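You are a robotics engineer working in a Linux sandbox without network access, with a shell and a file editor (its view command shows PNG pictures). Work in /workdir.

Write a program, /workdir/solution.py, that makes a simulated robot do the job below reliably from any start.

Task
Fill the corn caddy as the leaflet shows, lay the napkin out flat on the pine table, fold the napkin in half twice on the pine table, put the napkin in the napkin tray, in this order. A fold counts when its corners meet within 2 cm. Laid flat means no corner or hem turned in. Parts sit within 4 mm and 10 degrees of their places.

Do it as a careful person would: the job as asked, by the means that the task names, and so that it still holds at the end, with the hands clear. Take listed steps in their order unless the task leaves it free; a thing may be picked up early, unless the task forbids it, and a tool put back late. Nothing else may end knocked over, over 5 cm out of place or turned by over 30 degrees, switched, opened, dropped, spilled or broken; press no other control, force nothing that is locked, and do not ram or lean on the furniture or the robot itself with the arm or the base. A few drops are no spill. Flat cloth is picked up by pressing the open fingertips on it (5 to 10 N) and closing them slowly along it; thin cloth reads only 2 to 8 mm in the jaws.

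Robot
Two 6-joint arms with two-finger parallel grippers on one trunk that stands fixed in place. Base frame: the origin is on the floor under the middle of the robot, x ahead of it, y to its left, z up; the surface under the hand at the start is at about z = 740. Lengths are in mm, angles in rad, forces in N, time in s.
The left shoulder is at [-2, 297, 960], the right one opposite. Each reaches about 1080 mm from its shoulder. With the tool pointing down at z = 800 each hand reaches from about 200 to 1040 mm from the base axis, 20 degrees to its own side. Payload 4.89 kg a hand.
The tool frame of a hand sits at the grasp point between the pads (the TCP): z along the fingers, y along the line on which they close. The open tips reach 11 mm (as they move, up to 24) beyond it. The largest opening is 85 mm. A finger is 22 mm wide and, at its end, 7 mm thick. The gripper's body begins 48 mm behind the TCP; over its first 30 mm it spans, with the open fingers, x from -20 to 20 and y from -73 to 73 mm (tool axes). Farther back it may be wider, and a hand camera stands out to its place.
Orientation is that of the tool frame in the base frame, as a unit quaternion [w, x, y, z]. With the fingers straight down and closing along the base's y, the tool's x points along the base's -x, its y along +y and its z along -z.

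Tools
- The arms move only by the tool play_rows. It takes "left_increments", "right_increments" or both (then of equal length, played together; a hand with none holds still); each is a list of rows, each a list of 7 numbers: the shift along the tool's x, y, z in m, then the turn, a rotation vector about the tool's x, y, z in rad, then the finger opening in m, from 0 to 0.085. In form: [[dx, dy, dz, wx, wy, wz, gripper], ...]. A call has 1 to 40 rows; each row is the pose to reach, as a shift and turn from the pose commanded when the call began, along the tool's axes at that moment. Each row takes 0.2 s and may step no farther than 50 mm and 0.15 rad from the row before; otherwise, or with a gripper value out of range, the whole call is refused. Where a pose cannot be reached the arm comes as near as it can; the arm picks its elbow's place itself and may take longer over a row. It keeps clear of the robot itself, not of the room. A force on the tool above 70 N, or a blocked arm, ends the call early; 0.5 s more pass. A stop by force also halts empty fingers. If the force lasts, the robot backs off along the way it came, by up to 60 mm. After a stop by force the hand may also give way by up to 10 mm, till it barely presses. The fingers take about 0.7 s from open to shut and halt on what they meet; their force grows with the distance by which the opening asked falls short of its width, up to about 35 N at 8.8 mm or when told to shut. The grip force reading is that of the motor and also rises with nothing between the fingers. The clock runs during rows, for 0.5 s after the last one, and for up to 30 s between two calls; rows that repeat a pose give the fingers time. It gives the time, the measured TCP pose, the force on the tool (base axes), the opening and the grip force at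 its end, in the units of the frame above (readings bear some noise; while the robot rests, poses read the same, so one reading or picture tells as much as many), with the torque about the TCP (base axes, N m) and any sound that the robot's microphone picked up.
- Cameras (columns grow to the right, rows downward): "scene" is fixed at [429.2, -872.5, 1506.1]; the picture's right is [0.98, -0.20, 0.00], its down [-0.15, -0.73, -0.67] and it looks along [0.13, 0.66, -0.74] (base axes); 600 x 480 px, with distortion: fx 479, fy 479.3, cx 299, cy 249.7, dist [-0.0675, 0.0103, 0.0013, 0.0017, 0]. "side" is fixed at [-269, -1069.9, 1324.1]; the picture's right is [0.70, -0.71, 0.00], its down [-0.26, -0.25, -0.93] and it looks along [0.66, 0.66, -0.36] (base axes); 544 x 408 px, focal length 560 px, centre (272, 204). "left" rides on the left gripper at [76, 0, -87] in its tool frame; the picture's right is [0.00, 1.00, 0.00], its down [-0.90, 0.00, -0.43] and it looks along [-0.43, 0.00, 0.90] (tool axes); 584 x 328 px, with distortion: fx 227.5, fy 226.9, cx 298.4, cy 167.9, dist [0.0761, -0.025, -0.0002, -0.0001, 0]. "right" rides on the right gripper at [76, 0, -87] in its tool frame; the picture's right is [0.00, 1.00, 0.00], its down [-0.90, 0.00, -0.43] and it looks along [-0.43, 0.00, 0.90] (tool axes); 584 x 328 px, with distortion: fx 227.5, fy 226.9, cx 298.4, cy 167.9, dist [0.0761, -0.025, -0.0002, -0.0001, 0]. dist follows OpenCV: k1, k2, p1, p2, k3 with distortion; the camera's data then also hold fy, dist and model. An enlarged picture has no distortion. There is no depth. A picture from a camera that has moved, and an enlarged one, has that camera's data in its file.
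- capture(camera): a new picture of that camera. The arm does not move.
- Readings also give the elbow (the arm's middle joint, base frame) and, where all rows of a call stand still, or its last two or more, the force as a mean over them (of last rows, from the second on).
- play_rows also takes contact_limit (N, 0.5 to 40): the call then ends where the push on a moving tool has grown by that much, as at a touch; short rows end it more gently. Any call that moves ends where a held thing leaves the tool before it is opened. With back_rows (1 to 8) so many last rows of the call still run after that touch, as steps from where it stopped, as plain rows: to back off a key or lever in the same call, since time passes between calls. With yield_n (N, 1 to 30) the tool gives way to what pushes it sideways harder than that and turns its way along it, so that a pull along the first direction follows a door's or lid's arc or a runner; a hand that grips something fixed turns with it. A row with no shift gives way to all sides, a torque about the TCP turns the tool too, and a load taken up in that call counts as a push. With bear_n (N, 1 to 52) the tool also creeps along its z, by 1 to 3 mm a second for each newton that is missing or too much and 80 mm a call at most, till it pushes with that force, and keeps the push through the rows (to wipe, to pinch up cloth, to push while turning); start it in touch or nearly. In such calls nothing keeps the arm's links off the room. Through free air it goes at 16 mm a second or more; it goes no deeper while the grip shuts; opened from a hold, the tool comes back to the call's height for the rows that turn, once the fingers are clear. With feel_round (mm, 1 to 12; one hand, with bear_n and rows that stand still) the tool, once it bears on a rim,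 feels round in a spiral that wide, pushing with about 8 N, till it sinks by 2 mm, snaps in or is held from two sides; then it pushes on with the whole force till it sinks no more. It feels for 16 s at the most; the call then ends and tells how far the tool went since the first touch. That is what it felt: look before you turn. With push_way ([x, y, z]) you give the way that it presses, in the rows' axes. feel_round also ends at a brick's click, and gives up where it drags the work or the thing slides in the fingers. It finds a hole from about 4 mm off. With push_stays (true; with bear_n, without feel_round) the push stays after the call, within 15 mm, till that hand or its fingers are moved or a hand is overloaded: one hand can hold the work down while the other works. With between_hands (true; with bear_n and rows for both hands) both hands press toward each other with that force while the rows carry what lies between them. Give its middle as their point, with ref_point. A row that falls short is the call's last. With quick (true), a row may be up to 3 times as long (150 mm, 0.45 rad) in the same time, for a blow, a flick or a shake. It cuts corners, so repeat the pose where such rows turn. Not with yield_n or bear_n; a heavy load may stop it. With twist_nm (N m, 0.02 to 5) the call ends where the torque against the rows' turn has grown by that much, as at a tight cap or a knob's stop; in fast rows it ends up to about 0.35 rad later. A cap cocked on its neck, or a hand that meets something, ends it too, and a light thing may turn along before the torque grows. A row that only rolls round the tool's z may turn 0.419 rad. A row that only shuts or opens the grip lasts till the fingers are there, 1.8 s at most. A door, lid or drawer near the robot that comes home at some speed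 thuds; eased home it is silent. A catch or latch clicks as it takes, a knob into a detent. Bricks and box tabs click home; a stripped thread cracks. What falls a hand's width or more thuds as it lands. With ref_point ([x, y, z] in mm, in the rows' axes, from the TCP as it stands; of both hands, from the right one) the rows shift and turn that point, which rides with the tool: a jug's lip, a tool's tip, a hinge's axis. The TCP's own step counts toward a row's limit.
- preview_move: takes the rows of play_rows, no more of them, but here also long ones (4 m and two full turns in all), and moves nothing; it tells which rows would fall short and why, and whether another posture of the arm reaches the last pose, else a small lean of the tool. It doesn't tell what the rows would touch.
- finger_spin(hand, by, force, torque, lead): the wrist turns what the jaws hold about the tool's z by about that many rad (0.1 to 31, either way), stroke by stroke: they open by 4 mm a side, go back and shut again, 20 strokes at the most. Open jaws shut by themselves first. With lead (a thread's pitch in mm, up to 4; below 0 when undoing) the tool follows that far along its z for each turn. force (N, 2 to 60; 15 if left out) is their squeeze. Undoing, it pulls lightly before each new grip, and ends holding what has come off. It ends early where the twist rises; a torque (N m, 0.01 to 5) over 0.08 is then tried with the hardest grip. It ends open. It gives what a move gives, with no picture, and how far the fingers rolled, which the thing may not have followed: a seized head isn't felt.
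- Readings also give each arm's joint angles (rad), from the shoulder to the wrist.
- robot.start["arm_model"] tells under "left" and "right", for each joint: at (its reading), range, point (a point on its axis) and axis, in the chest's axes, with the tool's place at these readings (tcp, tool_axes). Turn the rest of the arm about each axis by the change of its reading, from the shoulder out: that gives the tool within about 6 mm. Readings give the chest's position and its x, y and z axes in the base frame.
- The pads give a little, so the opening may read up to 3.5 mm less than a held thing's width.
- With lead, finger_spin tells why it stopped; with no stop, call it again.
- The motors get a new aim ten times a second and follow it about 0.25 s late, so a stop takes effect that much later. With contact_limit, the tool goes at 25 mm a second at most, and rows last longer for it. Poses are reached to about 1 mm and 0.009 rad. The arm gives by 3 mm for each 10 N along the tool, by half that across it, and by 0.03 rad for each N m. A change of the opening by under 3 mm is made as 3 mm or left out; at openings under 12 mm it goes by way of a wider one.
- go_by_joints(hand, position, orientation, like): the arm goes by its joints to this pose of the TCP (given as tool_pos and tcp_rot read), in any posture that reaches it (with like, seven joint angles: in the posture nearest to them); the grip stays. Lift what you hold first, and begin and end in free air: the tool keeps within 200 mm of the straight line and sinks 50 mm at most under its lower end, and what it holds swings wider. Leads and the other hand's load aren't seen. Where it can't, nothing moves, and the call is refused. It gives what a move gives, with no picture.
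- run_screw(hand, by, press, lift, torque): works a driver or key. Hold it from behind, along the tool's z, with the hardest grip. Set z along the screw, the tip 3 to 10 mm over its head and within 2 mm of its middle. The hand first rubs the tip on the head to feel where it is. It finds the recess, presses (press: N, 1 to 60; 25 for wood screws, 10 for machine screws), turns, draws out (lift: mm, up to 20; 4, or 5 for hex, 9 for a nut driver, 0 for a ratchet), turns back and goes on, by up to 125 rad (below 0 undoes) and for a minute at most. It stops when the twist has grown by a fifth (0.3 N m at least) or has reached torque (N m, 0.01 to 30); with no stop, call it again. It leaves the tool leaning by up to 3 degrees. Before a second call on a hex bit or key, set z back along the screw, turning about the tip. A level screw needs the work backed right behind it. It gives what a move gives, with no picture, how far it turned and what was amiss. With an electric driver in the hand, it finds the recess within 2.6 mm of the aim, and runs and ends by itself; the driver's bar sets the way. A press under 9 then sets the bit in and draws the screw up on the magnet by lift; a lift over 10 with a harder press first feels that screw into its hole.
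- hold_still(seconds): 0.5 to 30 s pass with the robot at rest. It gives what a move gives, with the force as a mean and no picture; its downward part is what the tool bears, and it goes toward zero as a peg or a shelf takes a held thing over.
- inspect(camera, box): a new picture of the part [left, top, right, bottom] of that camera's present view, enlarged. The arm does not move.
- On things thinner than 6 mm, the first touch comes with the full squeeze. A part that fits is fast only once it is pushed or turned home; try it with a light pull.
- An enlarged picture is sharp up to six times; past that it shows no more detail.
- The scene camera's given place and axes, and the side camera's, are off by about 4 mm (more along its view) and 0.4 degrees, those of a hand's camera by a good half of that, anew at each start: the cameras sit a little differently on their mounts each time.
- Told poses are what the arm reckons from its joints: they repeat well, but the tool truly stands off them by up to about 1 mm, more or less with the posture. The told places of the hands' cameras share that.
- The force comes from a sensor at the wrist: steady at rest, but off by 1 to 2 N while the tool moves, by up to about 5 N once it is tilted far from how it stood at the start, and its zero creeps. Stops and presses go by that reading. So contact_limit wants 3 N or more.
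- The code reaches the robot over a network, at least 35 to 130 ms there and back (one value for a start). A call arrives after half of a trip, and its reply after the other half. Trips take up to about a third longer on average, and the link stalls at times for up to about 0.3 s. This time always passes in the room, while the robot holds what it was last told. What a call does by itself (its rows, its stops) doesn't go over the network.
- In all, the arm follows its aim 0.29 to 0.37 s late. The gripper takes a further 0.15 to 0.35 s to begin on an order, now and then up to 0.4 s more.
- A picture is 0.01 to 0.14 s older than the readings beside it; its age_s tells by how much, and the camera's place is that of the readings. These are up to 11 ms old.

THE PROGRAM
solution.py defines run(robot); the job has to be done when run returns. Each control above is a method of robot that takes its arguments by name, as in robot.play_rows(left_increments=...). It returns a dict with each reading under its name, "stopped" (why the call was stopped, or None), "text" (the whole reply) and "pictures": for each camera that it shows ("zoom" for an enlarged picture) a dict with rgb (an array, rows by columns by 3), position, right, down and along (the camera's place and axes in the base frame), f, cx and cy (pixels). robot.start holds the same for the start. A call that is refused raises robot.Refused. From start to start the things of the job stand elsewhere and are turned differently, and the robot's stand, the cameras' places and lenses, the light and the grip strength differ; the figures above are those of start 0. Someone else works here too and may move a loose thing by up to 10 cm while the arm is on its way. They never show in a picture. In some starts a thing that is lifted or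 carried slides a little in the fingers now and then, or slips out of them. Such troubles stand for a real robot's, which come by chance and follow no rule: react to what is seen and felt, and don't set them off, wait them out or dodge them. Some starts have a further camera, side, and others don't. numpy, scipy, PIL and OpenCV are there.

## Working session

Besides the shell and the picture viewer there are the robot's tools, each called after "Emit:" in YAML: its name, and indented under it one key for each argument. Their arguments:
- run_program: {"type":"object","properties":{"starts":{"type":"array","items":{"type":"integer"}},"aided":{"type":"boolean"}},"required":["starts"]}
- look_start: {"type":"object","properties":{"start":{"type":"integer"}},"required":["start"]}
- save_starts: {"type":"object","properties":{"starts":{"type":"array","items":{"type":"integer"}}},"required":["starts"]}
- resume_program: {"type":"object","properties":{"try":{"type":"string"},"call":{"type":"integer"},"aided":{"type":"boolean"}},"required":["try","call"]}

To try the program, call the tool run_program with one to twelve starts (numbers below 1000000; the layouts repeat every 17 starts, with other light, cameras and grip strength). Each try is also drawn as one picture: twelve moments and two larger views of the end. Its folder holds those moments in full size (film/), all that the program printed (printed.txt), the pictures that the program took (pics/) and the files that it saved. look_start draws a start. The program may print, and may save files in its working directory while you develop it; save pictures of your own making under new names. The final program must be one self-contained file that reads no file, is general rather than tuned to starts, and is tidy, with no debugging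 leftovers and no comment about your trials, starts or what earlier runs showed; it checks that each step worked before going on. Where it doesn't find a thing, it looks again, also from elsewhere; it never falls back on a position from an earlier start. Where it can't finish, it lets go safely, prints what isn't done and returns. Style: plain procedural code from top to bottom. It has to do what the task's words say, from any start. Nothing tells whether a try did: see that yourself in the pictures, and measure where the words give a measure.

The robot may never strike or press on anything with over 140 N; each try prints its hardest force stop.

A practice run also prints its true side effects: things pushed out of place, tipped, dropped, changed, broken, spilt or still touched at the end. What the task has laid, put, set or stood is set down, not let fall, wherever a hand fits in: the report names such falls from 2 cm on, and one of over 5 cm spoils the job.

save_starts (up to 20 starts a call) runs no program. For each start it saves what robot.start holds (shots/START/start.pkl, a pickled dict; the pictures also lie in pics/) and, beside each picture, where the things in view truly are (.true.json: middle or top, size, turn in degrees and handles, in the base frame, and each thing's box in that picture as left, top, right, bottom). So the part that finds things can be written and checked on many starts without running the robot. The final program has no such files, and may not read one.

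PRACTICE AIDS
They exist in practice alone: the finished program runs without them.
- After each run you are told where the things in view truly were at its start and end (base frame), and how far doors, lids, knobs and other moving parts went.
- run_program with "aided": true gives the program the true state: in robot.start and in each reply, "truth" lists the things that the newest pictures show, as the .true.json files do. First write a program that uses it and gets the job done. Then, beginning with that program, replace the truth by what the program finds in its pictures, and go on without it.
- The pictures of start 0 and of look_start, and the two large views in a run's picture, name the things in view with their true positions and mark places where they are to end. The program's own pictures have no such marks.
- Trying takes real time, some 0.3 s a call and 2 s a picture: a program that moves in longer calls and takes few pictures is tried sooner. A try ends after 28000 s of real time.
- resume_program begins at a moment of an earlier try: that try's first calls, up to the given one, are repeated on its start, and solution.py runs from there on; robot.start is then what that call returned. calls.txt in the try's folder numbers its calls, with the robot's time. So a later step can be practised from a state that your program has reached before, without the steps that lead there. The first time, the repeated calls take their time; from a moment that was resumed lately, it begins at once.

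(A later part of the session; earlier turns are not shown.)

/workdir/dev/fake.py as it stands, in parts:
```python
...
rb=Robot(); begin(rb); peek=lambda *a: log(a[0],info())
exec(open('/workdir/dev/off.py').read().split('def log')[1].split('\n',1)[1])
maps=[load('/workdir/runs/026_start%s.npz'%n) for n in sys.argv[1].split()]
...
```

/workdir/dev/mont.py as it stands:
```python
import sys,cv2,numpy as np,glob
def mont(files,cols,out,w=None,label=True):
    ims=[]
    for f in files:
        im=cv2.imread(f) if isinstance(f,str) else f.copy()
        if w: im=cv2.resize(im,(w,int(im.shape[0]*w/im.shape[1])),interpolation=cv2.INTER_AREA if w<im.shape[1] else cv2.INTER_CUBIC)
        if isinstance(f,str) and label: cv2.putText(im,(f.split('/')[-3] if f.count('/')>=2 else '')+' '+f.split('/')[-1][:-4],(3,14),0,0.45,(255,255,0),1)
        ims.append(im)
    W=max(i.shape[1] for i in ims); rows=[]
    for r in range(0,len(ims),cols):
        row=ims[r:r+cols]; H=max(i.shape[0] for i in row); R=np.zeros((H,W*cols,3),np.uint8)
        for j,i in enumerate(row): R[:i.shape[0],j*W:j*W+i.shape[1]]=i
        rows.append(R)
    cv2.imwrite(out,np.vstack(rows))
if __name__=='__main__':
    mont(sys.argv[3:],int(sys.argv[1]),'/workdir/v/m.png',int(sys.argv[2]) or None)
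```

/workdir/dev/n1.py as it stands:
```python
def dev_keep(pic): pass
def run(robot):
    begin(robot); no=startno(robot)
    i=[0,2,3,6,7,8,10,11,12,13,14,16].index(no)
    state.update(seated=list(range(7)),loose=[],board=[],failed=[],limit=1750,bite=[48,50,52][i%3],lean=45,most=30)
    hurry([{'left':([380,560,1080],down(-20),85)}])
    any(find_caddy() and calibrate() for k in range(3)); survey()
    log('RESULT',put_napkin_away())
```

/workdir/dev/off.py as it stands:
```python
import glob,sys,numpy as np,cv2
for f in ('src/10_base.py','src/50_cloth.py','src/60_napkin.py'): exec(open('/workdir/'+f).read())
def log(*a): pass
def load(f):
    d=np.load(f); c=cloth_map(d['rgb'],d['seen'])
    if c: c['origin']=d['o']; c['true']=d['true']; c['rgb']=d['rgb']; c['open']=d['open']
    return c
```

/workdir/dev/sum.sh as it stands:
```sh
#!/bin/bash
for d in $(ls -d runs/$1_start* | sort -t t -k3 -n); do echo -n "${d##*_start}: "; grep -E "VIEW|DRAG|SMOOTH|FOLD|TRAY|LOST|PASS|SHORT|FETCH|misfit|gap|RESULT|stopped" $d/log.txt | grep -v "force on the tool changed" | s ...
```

Emit:
run_program:
  starts: [0,2,3,6,7,8,10,11,12,13,14,16]
  aided: true

```text
start 0: the program ran to its end; ended at 371 s after 153 calls; force stops 0; side effects: none; picture: runs/037_start0/film.png
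truly, at the start (base frame, mm): corn caddy middle [457.0, -394.0, 756.0], turned -80.0 degrees; salt shaker middle [637.0, -401.0, 784.0], turned -165.0 degrees; chili shaker middle [744.0, -370.0, 772.0], turned 136.0 degrees; lavender shaker middle [703.0, -433.0, 784.0], turned -21.0 degrees; butter cup middle [595.0, -543.0, 760.0], turned -45.0 degrees; butter cup lid middle [684.0, -265.0, 764.0], turned 136.0 degrees; corn holder middle [783.0, -440.0, 749.0], turned 35.0 degrees; corn holder middle [624.0, -292.0, 761.0], turned 129.0 degrees; napkin middle [598.0, -34.0, 761.0], its own corners [[598.0, -128.0, 741.0], [509.0, -51.0, 741.0], [674.0, 66.0, 742.0], [656.0, -24.0, 777.0]], 22% lying open; pine table top [748.0, -240.0, 740.0], turned 90.0 degrees; napkin tray top [516.0, 309.0, 746.0], turned -96.0 degrees; seasoning board middle [643.0, -370.0, 758.0], turned -90.0 degrees; napkin tray middle [516.0, 309.0, 755.0], turned -96.0 degrees
truly, at the end (base frame, mm): corn caddy middle [457.0, -394.0, 756.0], turned -80.0 degrees; salt shaker middle [637.0, -401.0, 784.0], turned -165.0 degrees; chili shaker middle [744.0, -370.0, 772.0], turned 136.0 degrees; lavender shaker middle [703.0, -433.0, 784.0], turned -21.0 degrees; butter cup middle [595.0, -543.0, 760.0], turned -45.0 degrees; butter cup lid middle [684.0, -265.0, 764.0], turned 136.0 degrees; corn holder middle [783.0, -440.0, 749.0], turned 35.0 degrees; corn holder middle [624.0, -292.0, 761.0], turned 129.0 degrees; napkin middle [523.0, -25.0, 749.0], its own corners [[444.0, 124.0, 746.0], [433.0, -172.0, 745.0], [681.0, -149.0, 744.0], [594.0, 106.0, 741.0]], 47% lying open; pine table top [748.0, -240.0, 740.0], turned 90.0 degrees; napkin tray top [516.0, 309.0, 746.0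], turned -96.0 degrees; napkin tray middle [516.0, 309.0, 755.0], turned -96.0 degrees

start 2: the program ran to its end; ended at 279 s after 125 calls; force stops 0; side effects: none; picture: runs/037_start2/film.png
truly, at the start (base frame, mm): corn caddy middle [462.0, -391.0, 756.0], turned -82.0 degrees; salt shaker middle [621.0, -593.0, 772.0], turned 46.0 degrees; chili shaker middle [593.0, -480.0, 784.0], turned 62.0 degrees; lavender shaker middle [707.0, -560.0, 772.0], turned 18.0 degrees; butter cup middle [605.0, -403.0, 772.0], turned 66.0 degrees; butter cup lid middle [683.0, -328.0, 764.0], turned -88.0 degrees; corn holder middle [699.0, -492.0, 761.0], turned 121.0 degrees; corn holder middle [553.0, -552.0, 749.0], turned -88.0 degrees; napkin middle [646.0, -129.0, 761.0], its own corners [[636.0, -254.0, 741.0], [584.0, -163.0, 741.0], [700.0, -27.0, 742.0], [650.0, -105.0, 784.0]], 22% lying open; pine table top [748.0, -290.0, 740.0], turned 90.0 degrees; napkin tray top [514.0, 229.0, 746.0], turned -94.0 degrees; seasoning board middle [643.0, -420.0, 758.0], turned -90.0 degrees; napkin tray middle [514.0, 229.0, 755.0], turned -94.0 degrees
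truly, at the end (base frame, mm): corn caddy middle [462.0, -391.0, 756.0], turned -82.0 degrees; salt shaker middle [621.0, -593.0, 772.0], turned 46.0 degrees; chili shaker middle [593.0, -480.0, 784.0], turned 62.0 degrees; lavender shaker middle [707.0, -560.0, 772.0], turned 18.0 degrees; butter cup middle [605.0, -403.0, 772.0], turned 66.0 degrees; butter cup lid middle [683.0, -328.0, 764.0], turned -88.0 degrees; corn holder middle [699.0, -492.0, 761.0], turned 121.0 degrees; corn holder middle [553.0, -552.0, 749.0], turned -88.0 degrees; napkin middle [520.0, 225.0, 749.0], its own corners [[619.0, 293.0, 749.0], [619.0, 294.0, 747.0], [617.0, 296.0, 747.0], [602.0, 305.0, 750.0]], 26% lying open; pine table top [748.0, -290.0, 740.0], turned 90.0 degrees; napkin tray top [514.0, 229.0, 746.0], turned -94.0 degrees; seasoning board middle [643.0, -420.0, 758.0], turned -90.0 degrees; napkin tray middle [514.0, 229.0, 755.0], turned -94.0 degrees; caddy leaflet middle [962.0, -330.0, 873.0], turned -75.0 degrees

start 3: the program ran to its end; ended at 400 s after 160 calls; force stops 0; side effects: none; picture: runs/037_start3/film.png
truly, at the start (base frame, mm): corn caddy middle [456.0, -397.0, 756.0], turned -91.0 degrees; salt shaker middle [674.0, -576.0, 757.0], turned 177.0 degrees; chili shaker middle [750.0, -474.0, 772.0], turned -11.0 degrees; lavender shaker middle [596.0, -561.0, 772.0], turned 15.0 degrees; butter cup middle [702.0, -383.0, 772.0], turned 4.0 degrees; butter cup lid middle [598.0, -371.0, 764.0], turned -93.0 degrees; corn holder middle [666.0, -323.0, 761.0], turned 38.0 degrees; corn holder middle [633.0, -320.0, 761.0], turned -23.0 degrees; napkin middle [586.0, -90.0, 761.0], its own corners [[578.0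, -178.0, 741.0], [508.0, -97.0, 741.0], [652.0, 10.0, 741.0], [605.0, -73.0, 793.0]], 22% lying open; pine table top [748.0, -290.0, 740.0], turned 90.0 degrees; napkin tray top [521.0, 263.0, 746.0], turned -92.0 degrees; napkin tray middle [521.0, 263.0, 755.0], turned -92.0 degrees; seasoning board middle [632.0, -408.0, 758.0], turned -93.0 degrees
truly, at the end (base frame, mm): corn caddy middle [456.0, -397.0, 756.0], turned -91.0 degrees; salt shaker middle [674.0, -576.0, 757.0], turned 177.0 degrees; chili shaker middle [750.0, -474.0, 772.0], turned -11.0 degrees; lavender shaker middle [596.0, -561.0, 772.0], turned 15.0 degrees; butter cup middle [702.0, -383.0, 772.0], turned 4.0 degrees; butter cup lid middle [598.0, -371.0, 764.0], turned -93.0 degrees; corn holder middle [666.0, -323.0, 761.0], turned 38.0 degrees; corn holder middle [633.0, -320.0, 761.0], turned -23.0 degrees; napkin middle [655.0, -68.0, 749.0], its own corners [[711.0, -198.0, 749.0], [553.0, -180.0, 741.0], [609.0, -35.0, 743.0], [743.0, 73.0, 742.0]], 46% lying open; pine table top [748.0, -290.0, 740.0], turned 90.0 degrees; napkin tray top [521.0, 263.0, 746.0], turned -92.0 degrees; napkin tray middle [521.0, 263.0, 755.0], turned -92.0 degrees

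start 6: the program ran to its end; ended at 462 s after 194 calls; force stops 0; side effects: none; picture: runs/037_start6/film.png
truly, at the start (base frame, mm): corn caddy middle [451.0, -397.0, 756.0], turned -90.0 degrees; salt shaker middle [656.0, -258.0, 784.0], turned -19.0 degrees; chili shaker middle [723.0, -317.0, 772.0], turned 26.0 degrees; lavender shaker middle [750.0, -404.0, 772.0], turned -144.0 degrees; butter cup middle [662.0, -544.0, 760.0], turned 94.0 degrees; butter cup lid middle [593.0, -319.0, 764.0], turned -93.0 degrees; corn holder middle [586.0, -385.0, 761.0], turned 107.0 degrees; corn holder middle [671.0, -318.0, 761.0], turned -155.0 degrees; napkin middle [597.0, -68.0, 762.0], its own corners [[567.0, -167.0, 741.0], [513.0, -74.0, 741.0], [678.0, -2.0, 745.0], [604.0, -77.0, 802.0]], 22% lying open; pine table top [748.0, -240.0, 740.0], turned 90.0 degrees; napkin tray top [507.0, 288.0, 746.0], turned -81.0 degrees; seasoning board middle [628.0, -357.0, 758.0], turned -93.0 degrees; napkin tray middle [507.0, 288.0, 755.0], turned -81.0 degrees
truly, at the end (base frame, mm): corn caddy middle [451.0, -397.0, 756.0], turned -90.0 degrees; salt shaker middle [656.0, -258.0, 784.0], turned -19.0 degrees; chili shaker middle [723.0, -317.0, 772.0], turned 26.0 degrees; lavender shaker middle [750.0, -404.0, 772.0], turned -144.0 degrees; butter cup middle [662.0, -544.0, 760.0], turned 94.0 degrees; butter cup lid middle [593.0, -319.0, 764.0], turned -93.0 degrees; corn holder middle [586.0, -385.0, 761.0], turned 107.0 degrees; corn holder middle [671.0, -318.0, 761.0], turned -155.0 degrees; napkin middle [515.0, 290.0, 750.0], its own corners [[588.0, 386.0, 747.0], [570.0, 388.0, 747.0], [587.0, 387.0, 756.0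], [586.0, 383.0, 755.0]], 26% lying open; pine table top [748.0, -240.0, 740.0], turned 90.0 degrees; napkin tray top [507.0, 289.0, 746.0], turned -82.0 degrees; seasoning board middle [628.0, -357.0, 758.0], turned -93.0 degrees; napkin tray middle [507.0, 289.0, 755.0], turned -82.0 degrees; caddy leaflet middle [971.0, -294.0, 873.0], turned -81.0 degrees

start 7: the program ran to its end; ended at 447 s after 186 calls; force stops 0; side effects: none; picture: runs/037_start7/film.png
truly, at the start (base frame, mm): corn caddy middle [497.0, -351.0, 756.0], turned -95.0 degrees; salt shaker middle [735.0, -291.0, 784.0], turned -165.0 degrees; chili shaker middle [582.0, -479.0, 757.0], turned -91.0 degrees; lavender shaker middle [813.0, -413.0, 772.0], turned -62.0 degrees; butter cup middle [657.0, -406.0, 772.0], turned -90.0 degrees; butter cup lid middle [657.0, -334.0, 764.0], turned -90.0 degrees; corn holder middle [685.0, -537.0, 749.0], turned 82.0 degrees; corn holder middle [787.0, -295.0, 749.0], turned -23.0 degrees; napkin middle [669.0, -66.0, 761.0], its own corners [[677.0, -168.0, 741.0], [585.0, -100.0, 741.0], [731.0, 40.0, 741.0], [752.0, -67.0, 747.0]], 23% lying open; pine table top [798.0, -240.0, 740.0], turned 90.0 degrees; napkin tray top [552.0, 272.0, 746.0], turned -95.0 degrees; napkin tray middle [552.0, 272.0, 755.0], turned -95.0 degrees; seasoning board middle [693.0, -370.0, 758.0], turned -90.0 degrees
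truly, at the end (base frame, mm): corn caddy middle [497.0, -351.0, 756.0], turned -95.0 degrees; salt shaker middle [735.0, -291.0, 784.0], turned -165.0 degrees; chili shaker middle [582.0, -479.0, 757.0], turned -91.0 degrees; lavender shaker middle [813.0, -413.0, 772.0], turned -62.0 degrees; butter cup middle [657.0, -406.0, 772.0], turned -90.0 degrees; butter cup lid middle [657.0, -334.0, 764.0], turned -90.0 degrees; corn holder middle [685.0, -537.0, 749.0], turned 82.0 degrees; corn holder middle [787.0, -295.0, 749.0], turned -23.0 degrees; napkin middle [737.0, -88.0, 751.0], its own corners [[727.0, 93.0, 741.0], [775.0, -81.0, 740.0], [657.0, -218.0, 746.0], [692.0, -144.0, 750.0]], 31% lying open; pine table top [798.0, -240.0, 740.0], turned 90.0 degrees; napkin tray top [552.0, 272.0, 746.0], turned -95.0 degrees; napkin tray middle [552.0, 272.0, 755.0], turned -95.0 degrees

start 8: the program ran to its end; ended at 495 s after 205 calls; force stops 1, the hardest at 70 N; side effects: none; picture: runs/037_start8/film.png
truly, at the start (base frame, mm): corn caddy middle [472.0, -400.0, 756.0], turned -92.0 degrees; salt shaker middle [608.0, -372.0, 784.0], turned -64.0 degrees; chili shaker middle [602.0, -594.0, 757.0], turned -179.0 degrees; lavender shaker middle [754.0, -399.0, 772.0], turned 116.0 degrees; butter cup middle [607.0, -456.0, 772.0], turned -90.0 degrees; butter cup lid middle [719.0, -579.0, 752.0], turned 63.0 degrees; corn holder middle [667.0, -368.0, 761.0], turned 153.0 degrees; corn holder middle [744.0, -470.0, 749.0], turned 127.0 degrees; napkin middle [567.0, -50.0, 760.0], its own corners [[557.0, -134.0, 741.0], [492.0, -54.0, 741.0], [646.0, 49.0, 742.0], [585.0, -38.0, 793.0]], 23% lying open; pine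 table top [748.0, -290.0, 740.0], turned 90.0 degrees; napkin tray top [535.0, 238.0, 746.0], turned -67.0 degrees; seasoning board middle [643.0, -420.0, 758.0], turned -90.0 degrees; napkin tray middle [535.0, 238.0, 755.0], turned -67.0 degrees
truly, at the end (base frame, mm): corn caddy middle [472.0, -400.0, 756.0], turned -92.0 degrees; salt shaker middle [612.0, -375.0, 784.0], turned -67.0 degrees; chili shaker middle [602.0, -594.0, 757.0], turned -179.0 degrees; lavender shaker middle [754.0, -399.0, 772.0], turned 116.0 degrees; butter cup middle [608.0, -459.0, 772.0], turned -92.0 degrees; butter cup lid middle [719.0, -579.0, 752.0], turned 63.0 degrees; corn holder middle [667.0, -371.0, 761.0], turned 151.0 degrees; corn holder middle [744.0, -470.0, 749.0], turned 127.0 degrees; napkin middle [632.0, -87.0, 744.0], its own corners [[457.0, 83.0, 741.0], [733.0, 56.0, 741.0], [774.0, -252.0, 741.0], [503.0, -239.0, 741.0]], 84% lying open; pine table top [748.0, -290.0, 740.0], turned 90.0 degrees; napkin tray top [535.0, 238.0, 746.0], turned -67.0 degrees; napkin tray middle [535.0, 238.0, 755.0], turned -67.0 degrees

start 10: the program ran to its end; ended at 412 s after 177 calls; force stops 2, the hardest at 70 N; side effects: pressed on wallx+ with the arm or base; picture: runs/037_start10/film.png
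truly, at the start (base frame, mm): corn caddy middle [369.0, -424.0, 756.0], turned -89.0 degrees; salt shaker middle [605.0, -366.0, 784.0], turned 150.0 degrees; chili shaker middle [678.0, -463.0, 772.0], turned -117.0 degrees; lavender shaker middle [599.0, -581.0, 757.0], turned 6.0 degrees; butter cup middle [552.0, -458.0, 772.0], turned 149.0 degrees; butter cup lid middle [502.0, -385.0, 764.0], turned -84.0 degrees; corn holder middle [462.0, -602.0, 749.0], turned 146.0 degrees; corn holder middle [563.0, -562.0, 749.0], turned 127.0 degrees; napkin middle [580.0, -84.0, 763.0], its own corners [[577.0, -181.0, 741.0], [503.0, -107.0, 741.0], [643.0, 3.0, 741.0], [589.0, -79.0, 803.0]], 22% lying open; pine table top [648.0, -290.0, 740.0], turned 90.0 degrees; napkin tray top [435.0, 234.0, 746.0], turned -71.0 degrees; seasoning board middle [542.0, -417.0, 758.0], turned -84.0 degrees; napkin tray middle [435.0, 234.0, 755.0], turned -71.0 degrees
truly, at the end (base frame, mm): corn caddy middle [369.0, -424.0, 756.0], turned -89.0 degrees; salt shaker middle [605.0, -366.0, 784.0], turned 150.0 degrees; chili shaker middle [678.0, -463.0, 772.0], turned -117.0 degrees; lavender shaker middle [599.0, -581.0, 757.0], turned 6.0 degrees; butter cup middle [552.0, -458.0, 772.0], turned 149.0 degrees; butter cup lid middle [502.0, -385.0, 764.0], turned -84.0 degrees; corn holder middle [462.0, -602.0, 749.0], turned 146.0 degrees; corn holder middle [563.0, -562.0, 749.0], turned 127.0 degrees; napkin middle [567.0, -111.0, 750.0], its own corners [[676.0, -166.0, 741.0], [616.0, -201.0, 741.0], [644.0, -7.0, 742.0], [639.0, -18.0, 741.0]], 30% lying open; pine table top [648.0, -290.0, 740.0], turned 90.0 degrees; napkin tray top [427.0, 241.0, 746.0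], turned -75.0 degrees; napkin tray middle [427.0, 241.0, 755.0], turned -75.0 degrees

start 11: the program ran to its end; ended at 434 s after 171 calls; force stops 2, the hardest at 78 N; side effects: none; picture: runs/037_start11/film.png
truly, at the start (base frame, mm): corn caddy middle [318.0, -331.0, 756.0], turned -94.0 degrees; salt shaker middle [531.0, -254.0, 784.0], turned -120.0 degrees; chili shaker middle [612.0, -430.0, 757.0], turned 89.0 degrees; lavender shaker middle [621.0, -239.0, 772.0], turned -121.0 degrees; butter cup middle [464.0, -509.0, 760.0], turned 149.0 degrees; butter cup lid middle [447.0, -366.0, 764.0], turned -73.0 degrees; corn holder middle [664.0, -298.0, 749.0], turned 21.0 degrees; corn holder middle [520.0, -413.0, 761.0], turned -135.0 degrees; napkin middle [439.0, 38.0, 761.0], its own corners [[450.0, -60.0, 741.0], [362.0, 9.0, 741.0], [498.0, 124.0, 741.0], [488.0, 30.0, 796.0]], 24% lying open; pine table top [598.0, -190.0, 740.0], turned 90.0 degrees; napkin tray top [349.0, 335.0, 746.0], turned -83.0 degrees; seasoning board middle [491.0, -327.0, 758.0], turned -92.0 degrees; caddy leaflet middle [808.0, -222.0, 873.0], turned -86.0 degrees; blue t-shirt middle [588.0, -816.0, 768.0], its own corners (two of the hem, then the upper outer ends) [[525.0, -798.0, 742.0], [554.0, -885.0, 742.0], [584.0, -912.0, 741.0], [544.0, -733.0, 741.0]], the middle of its top edge [688.0, -837.0, 742.0], 20% lying open
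truly, at the end (base frame, mm): corn caddy middle [318.0, -331.0, 756.0], turned -94.0 degrees; salt shaker middle [531.0, -254.0, 784.0], turned -120.0 degrees; chili shaker middle [612.0, -430.0, 757.0], turned 89.0 degrees; lavender shaker middle [621.0, -239.0, 772.0], turned -121.0 degrees; butter cup middle [464.0, -509.0, 760.0], turned 149.0 degrees; butter cup lid middle [447.0, -366.0, 764.0], turned -73.0 degrees; corn holder middle [664.0, -298.0, 749.0], turned 21.0 degrees; corn holder middle [521.0, -412.0, 761.0], turned -135.0 degrees; napkin middle [370.0, 11.0, 748.0], its own corners [[268.0, -175.0, 741.0], [350.0, 138.0, 743.0], [411.0, 8.0, 752.0], [543.0, -86.0, 751.0]], 53% lying open; pine table top [598.0, -190.0, 740.0], turned 90.0 degrees; napkin tray top [349.0, 335.0, 746.0], turned -83.0 degrees; napkin tray middle [349.0, 335.0, 755.0], turned -83.0 degrees

start 12: the program ran to its end; ended at 519 s after 221 calls; force stops 0; side effects: none; picture: runs/037_start12/film.png
truly, at the start (base frame, mm): corn caddy middle [443.0, -436.0, 756.0], turned -91.0 degrees; salt shaker middle [755.0, -520.0, 772.0], turned -110.0 degrees; chili shaker middle [747.0, -326.0, 772.0], turned -155.0 degrees; lavender shaker middle [649.0, -314.0, 784.0], turned 10.0 degrees; butter cup middle [673.0, -515.0, 772.0], turned 60.0 degrees; butter cup lid middle [759.0, -394.0, 752.0], turned -75.0 degrees; corn holder middle [549.0, -490.0, 749.0], turned -2.0 degrees; corn holder middle [703.0, -448.0, 761.0], turned 104.0 degrees; napkin middle [639.0, -51.0, 761.0], its own corners [[621.0, -141.0, 741.0], [557.0, -45.0, 741.0], [719.0, 14.0, 741.0], [663.0, -45.0, 782.0]], 22% lying open; pine table top [748.0, -290.0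, 740.0], turned 90.0 degrees; napkin tray top [537.0, 252.0, 746.0], turned -90.0 degrees; seasoning board middle [643.0, -420.0, 758.0], turned -90.0 degrees; napkin tray middle [537.0, 252.0, 755.0], turned -90.0 degrees
truly, at the end (base frame, mm): corn caddy middle [443.0, -436.0, 756.0], turned -91.0 degrees; salt shaker middle [755.0, -520.0, 772.0], turned -110.0 degrees; chili shaker middle [747.0, -326.0, 772.0], turned -155.0 degrees; lavender shaker middle [649.0, -314.0, 784.0], turned 10.0 degrees; butter cup middle [673.0, -515.0, 772.0], turned 60.0 degrees; butter cup lid middle [759.0, -394.0, 752.0], turned -75.0 degrees; corn holder middle [549.0, -490.0, 749.0], turned -2.0 degrees; corn holder middle [703.0, -448.0, 761.0], turned 104.0 degrees; napkin middle [492.0, -71.0, 743.0], its own corners [[572.0, 9.0, 741.0], [568.0, 21.0, 746.0], [575.0, 18.0, 746.0], [578.0, 8.0, 741.0]], 26% lying open; pine table top [748.0, -290.0, 740.0], turned 90.0 degrees; napkin tray top [537.0, 252.0, 746.0], turned -90.0 degrees; napkin tray middle [537.0, 252.0, 755.0], turned -90.0 degrees

start 13: the program ran to its end; ended at 471 s after 165 calls; force stops 0; side effects: none; picture: runs/037_start13/film.png
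truly, at the start (base frame, mm): corn caddy middle [356.0, -407.0, 756.0], turned -84.0 degrees; salt shaker middle [560.0, -371.0, 784.0], turned -120.0 degrees; chili shaker middle [591.0, -501.0, 784.0], turned 148.0 degrees; lavender shaker middle [504.0, -457.0, 784.0], turned 128.0 degrees; butter cup middle [673.0, -355.0, 760.0], turned 153.0 degrees; butter cup lid middle [656.0, -441.0, 752.0], turned -14.0 degrees; corn holder middle [547.0, -555.0, 749.0], turned 71.0 degrees; corn holder middle [485.0, -355.0, 761.0], turned -56.0 degrees; napkin middle [518.0, -53.0, 762.0], its own corners [[496.0, -134.0, 741.0], [435.0, -51.0, 741.0], [605.0, 16.0, 741.0], [528.0, -65.0, 801.0]], 22% lying open; pine table top [648.0, -290.0, 740.0], turned 90.0 degrees; napkin tray top [436.0, 259.0, 746.0], turned -90.0 degrees; seasoning board middle [527.0, -409.0, 758.0], turned -91.0 degrees; napkin tray middle [436.0, 259.0, 755.0], turned -90.0 degrees
truly, at the end (base frame, mm): corn caddy middle [356.0, -407.0, 756.0], turned -84.0 degrees; salt shaker middle [560.0, -371.0, 784.0], turned -120.0 degrees; chili shaker middle [591.0, -501.0, 784.0], turned 148.0 degrees; lavender shaker middle [504.0, -457.0, 784.0], turned 128.0 degrees; butter cup middle [673.0, -355.0, 760.0], turned 153.0 degrees; butter cup lid middle [656.0, -441.0, 752.0], turned -14.0 degrees; corn holder middle [547.0, -555.0, 749.0], turned 71.0 degrees; corn holder middle [485.0, -355.0, 761.0], turned -56.0 degrees; napkin middle [532.0, -80.0, 743.0], its own corners [[630.0, -252.0, 741.0], [385.0, -253.0, 753.0], [359.0, 90.0, 741.0], [680.0, 89.0, 741.0]], 85% lying open; pine table top [648.0, -290.0, 740.0], turned 90.0 degrees; napkin tray top [436.0, 259.0, 746.0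], turned -90.0 degrees; napkin tray middle [436.0, 259.0, 755.0], turned -90.0 degrees

start 14: the program ran to its end; ended at 400 s after 164 calls; force stops 1, the hardest at 70 N; side effects: none; picture: runs/037_start14/film.png
truly, at the start (base frame, mm): corn caddy middle [348.0, -305.0, 756.0], turned -85.0 degrees; salt shaker middle [538.0, -462.0, 772.0], turned -68.0 degrees; chili shaker middle [674.0, -233.0, 772.0], turned 150.0 degrees; lavender shaker middle [495.0, -272.0, 784.0], turned 7.0 degrees; butter cup middle [564.0, -353.0, 772.0], turned 122.0 degrees; butter cup lid middle [678.0, -393.0, 752.0], turned 172.0 degrees; corn holder middle [597.0, -267.0, 761.0], turned -16.0 degrees; corn holder middle [460.0, -381.0, 751.0], turned 16.0 degrees; napkin middle [558.0, 48.0, 759.0], its own corners [[532.0, -73.0, 741.0], [474.0, 31.0, 741.0], [631.0, 128.0, 741.0], [570.0, 65.0, 791.0]], 23% lying open; pine table top [648.0, -190.0, 740.0], turned 90.0 degrees; napkin tray top [388.0, 362.0, 746.0], turned -88.0 degrees; seasoning board middle [551.0, -317.0, 758.0], turned -92.0 degrees; caddy leaflet middle [868.0, -239.0, 873.0], turned -90.0 degrees; napkin tray middle [388.0, 362.0, 755.0], turned -88.0 degrees
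truly, at the end (base frame, mm): corn caddy middle [348.0, -305.0, 756.0], turned -85.0 degrees; salt shaker middle [538.0, -462.0, 772.0], turned -68.0 degrees; chili shaker middle [674.0, -233.0, 772.0], turned 150.0 degrees; lavender shaker middle [495.0, -272.0, 784.0], turned 7.0 degrees; butter cup middle [564.0, -353.0, 772.0], turned 122.0 degrees; butter cup lid middle [678.0, -393.0, 752.0], turned 172.0 degrees; corn holder middle [597.0, -267.0, 761.0], turned -16.0 degrees; corn holder middle [460.0, -381.0, 751.0], turned 16.0 degrees; napkin middle [496.0, 34.0, 742.0], its own corners [[324.0, -138.0, 748.0], [648.0, -129.0, 741.0], [664.0, 210.0, 745.0], [347.0, 164.0, 741.0]], 95% lying open; pine table top [648.0, -190.0, 740.0], turned 90.0 degrees; napkin tray top [388.0, 362.0, 746.0], turned -88.0 degrees; napkin tray middle [388.0, 362.0, 755.0], turned -88.0 degrees

start 16: the program ran to its end; ended at 422 s after 177 calls; force stops 0; side effects: none; picture: runs/037_start16/film.png
truly, at the start (base frame, mm): corn caddy middle [394.0, -413.0, 756.0], turned -86.0 degrees; salt shaker middle [685.0, -452.0, 772.0], turned -47.0 degrees; chili shaker middle [535.0, -577.0, 772.0], turned -37.0 degrees; lavender shaker middle [566.0, -461.0, 784.0], turned 82.0 degrees; butter cup middle [720.0, -371.0, 760.0], turned 39.0 degrees; butter cup lid middle [535.0, -362.0, 764.0], turned 133.0 degrees; corn holder middle [627.0, -307.0, 761.0], turned -101.0 degrees; corn holder middle [610.0, -452.0, 761.0], turned -175.0 degrees; napkin middle [498.0, -70.0, 762.0], its own corners [[470.0, -162.0, 741.0], [439.0, -85.0, 741.0], [588.0, -22.0, 742.0], [530.0, -66.0, 787.0]], 22% lying open; pine table top [698.0, -290.0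, 740.0], turned 90.0 degrees; napkin tray top [442.0, 249.0, 746.0], turned -85.0 degrees; seasoning board middle [593.0, -417.0, 758.0], turned -92.0 degrees; napkin tray middle [442.0, 249.0, 755.0], turned -85.0 degrees
truly, at the end (base frame, mm): corn caddy middle [394.0, -413.0, 756.0], turned -86.0 degrees; salt shaker middle [685.0, -452.0, 772.0], turned -47.0 degrees; chili shaker middle [535.0, -577.0, 772.0], turned -37.0 degrees; lavender shaker middle [566.0, -461.0, 784.0], turned 82.0 degrees; butter cup middle [720.0, -371.0, 760.0], turned 39.0 degrees; butter cup lid middle [535.0, -362.0, 764.0], turned 133.0 degrees; corn holder middle [627.0, -307.0, 761.0], turned -101.0 degrees; corn holder middle [610.0, -452.0, 761.0], turned -175.0 degrees; napkin middle [624.0, -98.0, 749.0], its own corners [[462.0, -5.0, 744.0], [584.0, -264.0, 751.0], [556.0, -199.0, 754.0], [641.0, 76.0, 741.0]], 43% lying open; pine table top [698.0, -290.0, 740.0], turned 90.0 degrees; napkin tray top [442.0, 249.0, 746.0], turned -85.0 degrees; napkin tray middle [442.0, 249.0, 755.0], turned -85.0 degrees
```

```bash
cd /workdir; dev/sum.sh 037; grep -h "tray \[" runs/037_*/log.txt | cut -d' ' -f2- | head -20
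```

```text
0: 1=0.22|PH|2=0.38|P|3=0.71|DRAG -1|4=0.77|PW|5=0.78|DRAG 1|6=0.99 (1.00) f2/2 z [1,6,1,1]|SMOOTH|7=0.99 (0.99) f2/2 z [1,6,1,1]|FOLD1|8=0.50 H [[-5,-2,0],[1,2,0]]|misfit [5 -0 -0 -2]|FOLD2|9=0.28|gap [-1 2 10 36 45 48]|10=0.29|PH|11=0.27|PH|12=0.33|PH|13=0.42|P|14=0.63|P|15=0.62|PW| (left hand): slip|LOST|16=0.27|PH|17=0.48|RESULT the napkin is not laid flat, folded or put in its tray|370.6 real 1860
2:  (left hand): the arm was blocked (forearm on something outside); the comm|1=0.21|PH|2=0.47|P|3=0.60|P|4=0.66|DRAG -1|5=0.77|PW|6=0.82|DRAG 1|7=0.99 (1.00) f2/3 z [2,1,1,1]|SMOOTH|8=0.99 (1.00) f2/2 z [3,1,1,1]|FOLD1|9=0.50 H [[-5,1,0],[1,-1,-1]]|misfit [7 0 -0 0]|10=0.50 H [[-6,0,0],[2,-1,0]]|misfit [8 0 -0 0]|11=0.50 H [[-4,0,1],[1,-1,0]]|misfit [5 0 0 -2]|FOLD2|12=0.25 Q12 [[5,0,1],[3,-3,1],[-6,4,1],[-2,0,5]]|gap [9 0 4 1 8 13]|TRAY|13=0.26 Q21 [[5,-4,9],[5,-3,7],[3,-1,7],[-12,8,10]]|gap [23 -2 2 8 23 25]|RESULT None|278.9 real 986
3:  (left hand): the arm was blocked (forearm on something outside); the comm|1=0.21|PH|2=0.26|PH|3=0.78|DRAG -1|4=0.85|PW|5=0.83|DRAG 1|6=0.96 (0.96) f20/3 z [1,1,1,1]|PW|7=0.83|DRAG -1|8=0.90 (0.90) z [2,0,1,1]|PW|9=0.77|DRAG 1|10=0.93 (0.92) z [1,1,1,1]|PW| (right hand): slip|LOST|11=0.33|PH|12=0.40|P|13=0.43|P|14=0.38|P|15=0.37|P|16=0.44|P|17=0.58|P|18=0.47|RESULT the napkin is not laid flat, folded or put in its tray|399.6 real 2109
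6: 1=0.22|PH|2=0.28|PH|3=0.35|P|4=0.46|P|5=0.65|P|6=0.72|DRAG 1|7=0.93 (0.94) f15/1 z [1,1,1,3]|SMOOTH|8=0.94 (0.94) f14/1 z [1,1,1,1]|PW| (right hand): slip|LOST|9=0.30|PH|10=0.51|P|11=0.64|P|12=0.64|DRAG 1|13=0.80|P|14=0.80|15=0.79|DRAG -1|16=0.85|PW|17=0.82|DRAG 1|18=1.00 (0.99) f1/4 z [5,1,1,9]|SMOOTH|19=1.00 (0.98) f2/4 z [5,1,1,8]|FOLD1|20=0.50 H [[-5,1,-1],[2,-5,-8]]|misfit [-0 -4 0 0]|FOLD2|21=0.25 Q11 [[-3,3,1],[-2,-4,7],[5,2,9],[1,-2,6]]|gap [6 2 4 1 6 14]|TRAY|22=0.25 Q19 [[5,0,7],[-13,2,7],[4,1,16],[3,-3,15]]|gap [8 0 4 12 20 20]|RESULT None|461.8 real 2655
7: 1=0.23|PH|2=0.33|P|3=0.57|P|4=0.64|P|5=0.69|DRAG -1|6=0.79|PW|7=0.78|DRAG 1|8=0.99 (1.00) f2/4 z [1,1,1,1]|SMOOTH|9=0.99 (1.00) f2/4 z [1,1,1,1]|FOLD1|10=0.49 H [[2,20,0],[8,-8,0]]|11=0.49 H [[2,20,0],[8,-8,0]]|PW|12=0.84|DRAG -1|13=0.88|PW|14=0.83|DRAG 1|15=1.00 (0.99) f2/12 z [1,1,1,1]|SMOOTH|16=0.99 (1.00) f2/10 z [1,1,1,1]|PW|17=0.84|DRAG -1|18=0.93 (0.93) z [2,1,1,1]|PW|19=0.82|DRAG 1|20=1.00 (1.00) f3/11 z [1,1,1,1]|SMOOTH|21=0.99 (1.00) f3/11 z [1,1,1,1]|PW| (left hand): slip|LOST|22=0.29|PH|23=0.31|RESULT the napkin is not laid flat, folded or put in its tray|447.1 real 2005
8:  (left hand): the arm was blocked (forearm on something outside); the comm|1=0.23|PH|2=0.54|P|3=0.76|DRAG 1|4=0.95 (0.96) f5/11 z [1,16,1,6]|SMOOTH| (left hand): the force on the tool passed its limit at 70 N (the readings|SHORT [[484,74,793],[434,-240,794]] [14.3, 14.3]|5=0.95 (0.96) f7/11 z [1,16,1,6]|PW|6=0.84|DRAG -1|7=0.95 (0.96) f12/13 z [1,1,1,6]|SMOOTH|8=0.96 (0.96) f12/13 z [1,1,1,6]|PW|9=0.84|DRAG 1|10=0.94 (0.95) f26/13 z [1,1,1,5]|PW| (left hand): slip|LOST|11=0.34|PH|12=0.58|P|13=0.65|DRAG 1|14=0.90 (0.89) f15/13 z [1,1,1,10]|SMOOTH|15=0.90 (0.90) f15/15 z [1,1,1,10]|PW|16=0.87|DRAG -1|17=0.95 (0.95) f23/13 z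 [1,1,1,7]|PW|18=0.78|DRAG -1|19=0.79|P|20=0.74|DRAG 1|21=0.87|PW|22=0.86|DRAG -1|23=0.94 (0.93) f23/8 z [4,1,1,10]|PW|24=0.83|DRAG 1|25=0.95 (0.95) f28/11 z [1,1,2,1]|P|26=0.84|RESULT the napkin is not laid flat, folded or put in its tray|494.7 real 1926
10:  (left hand): the arm was blocked; the commanded pose is now the measured |1=0.22|PH|2=0.56|P|3=0.76|DRAG -1| (left hand): the force on the tool passed its limit at 70 N (the readings|SHORT [[401,86,794],[416,-200,790]] [0.0, 0.0]|4=0.76|PW|5=0.81|DRAG 1| (right hand): the force on the tool passed its limit at 70 N (the reading|6=0.94 (0.94) f27/11 z [1,-14,1,1]|PW|7=0.82|DRAG -1|8=0.82|PW|9=0.88|DRAG 1|10=0.99 (0.99) f2/10 z [9,1,1,1]|SMOOTH|11=0.99 (0.98) f2/9 z [8,1,1,1]|PW|12=0.86|DRAG -1|13=0.95 (0.94) f3/8 z [9,1,12,1]|SMOOTH|14=0.96 (0.96) f7/8 z [9,1,1,1]|PW|15=0.84|DRAG 1|16=0.99 (0.99) f2/6 z [7,1,1,1]|SMOOTH|17=0.98 (0.98) f2/5 z [7,1,1,1]|FOLD1|18=0.50 H [[-3,1,1],[2,0,0]]|misfit [6 0 -0 0]|FOLD2|19=0.28 H [[53,15,1],[1,21,0]]|20=0.28 H [[53,15,1],[1,21,0]]|PH|21=0.28|PH|22=0.30 H [[60,35,0],[5,11,1]]|RESULT the napkin is not laid flat, folded or put in its tray|411.7 real 1880
11:  (right hand): the force on the tool passed its limit at 78 N (the reading|1=0.24|PH|2=0.49|P| (right hand): slip|LOST|3=0.28|PH|4=0.51|P|5=0.60|P|6=0.83|DRAG -1|7=0.88 (0.88)|PW|8=0.84|DRAG 1|9=0.95 (0.94) f30/4 z [1,5,1,1]|PW|10=0.84|DRAG -1|11=0.88 (0.88)|PW|12=0.81|DRAG 1|13=0.87|14=0.86|PW|15=0.85|DRAG -1|16=0.92 (0.92) f35/3 z [1,5,1,1]|PW| (right hand): the force on the tool passed its limit at 70 N (the readin|LOST|17=0.32|PH|18=0.54|RESULT the napkin is not laid flat, folded or put in its tray|434.3 real 1991
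12:  (left hand): the arm was blocked (forearm on something outside); the comm|1=0.22|PH|2=0.44|P|3=0.62|4=0.62|P|5=0.76|DRAG -1|6=0.82|PW|7=0.83|DRAG 1|8=0.92 (0.91) z [7,4,1,-6]|PW|9=0.78|DRAG -1|10=0.77|PW|11=0.83|DRAG 1|12=0.96 (0.94) f27/2 z [1,4,1,1]|PW|13=0.83|DRAG -1|14=0.83|PW|15=0.82|DRAG 1|16=0.95 (0.95) f15/4 z [1,1,1,1]|SMOOTH|17=0.95 (0.95) f15/6 z [1,1,1,1]|PW|18=0.84|DRAG -1|19=0.88|PW|20=0.76|DRAG 1|21=0.96 (0.96) f26/11 z [5,1,1,-34]|PW|22=0.84|DRAG -1|23=0.90 (0.90) f14/8 z [1,1,1,1]|SMOOTH|24=0.90 (0.91) f20/10 z [1,3,1,1]|PW|25=0.86|DRAG 1|26=0.99 (0.98) f3/4 z [1,1,1,-3]|SMOOTH|27=0.99 (0.99) f2/4 z [1,1,1,-3]|FOLD1|28=0.50 H [[-2,2,4],[1,1,0]]|misfit [0 -4 0 -2]|FOLD2|29=0.25 Q17 [[-1,-5,1],[-5,7,6],[2,4,6],[5,-6,1]]|30=0.26 Q17 [[-1,-5,1],[-5,7,6],[2,4,6],[5,-6,1]]|RESULT the napkin is not laid flat, folded or put in its tray|519.2 real 2281
13:  (left hand): the arm was blocked (forearm on something outside); the comm|1=0.22|PH|2=0.48|P|3=0.54|P|4=0.78|DRAG -1|5=0.86|PW|6=0.86|DRAG 1|7=0.95 (0.94) f40/10 z [3,14,3,1]|PW|8=0.81|DRAG -1|9=0.85|PW|10=0.85|DRAG 1|11=0.91 (0.91) z [7,1,1,1]|PW|12=0.86|DRAG -1|13=0.87|PW|14=0.79|DRAG 1|15=0.98 (0.99) f21/4 z [6,-9,1,1]|PW|16=0.86|DRAG -1|17=0.87|PW|18=0.79|DRAG 1|19=0.79|PW|20=0.85|RESULT the napkin is not laid flat, folded or put in its tray|471.4 real 1994
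14: 1=0.22|PH|2=0.47|P| (left hand): slip|LOST|3=0.30|PH|LOST|4=0.20|PH|FETCH| (right hand): slip|LOST|5=0.22|PH| (right hand): slip|6=0.55|P|7=0.72|DRAG 1| (right hand): the force on the tool passed its limit at 70 N (the reading|8=0.93 (0.92) f13/1 z [9,1,3,6]|SMOOTH|9=0.95 (0.94) f15/4 z [8,1,1,1]|PW|10=0.82|DRAG -1|11=0.83|PW|12=0.82|DRAG 1|13=0.90 (0.90) z [1,2,1,2]|PW| (right hand): slip|LOST|14=0.43|PH|15=0.53|P|16=0.60|P|17=0.81|DRAG -1|18=0.95 (0.95) f14/17 z [8,1,5,1]|RESULT the napkin is not laid flat, folded or put in its tray|399.7 real 1772
16:  (left hand): the arm was blocked (forearm on something outside); the comm|1=0.23|PH|2=0.46|P|3=0.73|DRAG 1|4=0.75|PW|5=0.82|DRAG -1|6=0.87|PW|7=0.82|DRAG 1|8=1.00 (1.00) f2/8 z [1,4,1,1]|SMOOTH|9=0.99 (1.00) f2/6 z [1,4,1,1]|PW|10=0.81|DRAG -1|11=0.88|PW|12=0.78|DRAG 1|13=0.89 (0.88)|PW| (right hand): slip|LOST|14=0.36|PH|15=0.56|PW| (left hand): slip|LOST|16=0.32|PH|17=0.41|P|18=0.66|DRAG -1|19=0.73|P| (right hand): slip|LOST|20=0.29|PH|21=0.43|RESULT the napkin is not laid flat, folded or put in its tray|422.0 real 1931
tray [517. 315.] met 0.68 [1.2 6.2] lane [585. -34.] width 440
tray [433. 239.] met 0.47 [-1.9  4.9] lane [ 483. -102.] width 385
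tray [347. 338.] met 0.63 [-1.6  3.3] lane [434.  -1.] width 419
tray [540. 249.] met 0.68 [ 2.9 -2.7] lane [584. -86.] width 435
tray [442. 259.] met 0.56 [6.5 0.4] lane [482. -76.] width 434
tray [391. 363.] met 0.45 [2.5 0.6] lane [481.  21.] width 438
tray [442. 256.] met 0.50 [-0.2  6.7] lane [534. -85.] width 427
tray [517. 235.] met 0.48 [3.3 5.8] lane [584. -85.] width 391
tray [517. 230.] met 0.50 [3.  0.7] lane [584. -88.] width 386
tray [522. 269.] met 0.64 [0.8 5.6] lane [583. -73.] width 438
tray [507. 289.] met 0.59 [-0.2  1.4] lane [584. -41.] width 395
tray [507. 289.] met 0.59 [-0.4 -0.4] lane [584. -42.] width 395
tray [550. 273.] met 0.69 [-1.9  1.1] lane [633. -49.] width 390
tray [534. 239.] met 0.59 [-0.6  1.2] lane [ 582. -106.] width 382
```

```bash
cd /workdir; cat > dev/maps.py <<'E'
import numpy as np,cv2,sys,glob
sys.path.insert(0,'/workdir/dev')
from mont import mont
# maps.py RUN cols W start:first[:last] ...
run=sys.argv[1]; cols=int(sys.argv[2]); W=int(sys.argv[3]); ims=[]
for a in sys.argv[4:]:
    s,*r=a.split(':'); r=[int(x) for x in r] or [1]
    for k in range(r[0],(r[1] if len(r)>1 else r[0]+cols-1)+1):
        try: d=np.load(f'runs/{run}_start{s}/map{k:02d}.npz')
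        except Exception: ims.append(np.zeros((500,540,3),np.uint8)); continue
        im=np.ascontiguousarray(d['rgb'][50:550,30:570,::-1])
        im=np.uint8(np.clip(im*(200/np.percentile(im,95)),0,255))
        if np.ndim(d['true']):
            for i,q in enumerate(d['true']): cv2.circle(im,tuple((q[:2]-d['o']-(30,50)).astype(int)),6,[(255,0,0),(0,200,0),(0,0,0),(255,255,0)][i],-1)
        cv2.putText(im,f'{s}:{k} {float(d["open"]):.2f}',(5,490),0,1,(255,255,255),2); ims.append(im)
mont(ims,cols,'v/m.png',W)
E
python3 dev/maps.py 037 9 215 3:3:11 11:6:14 12:5:22 13:4:21 16:3:11 10:4:12
```

```text
(no output)
```

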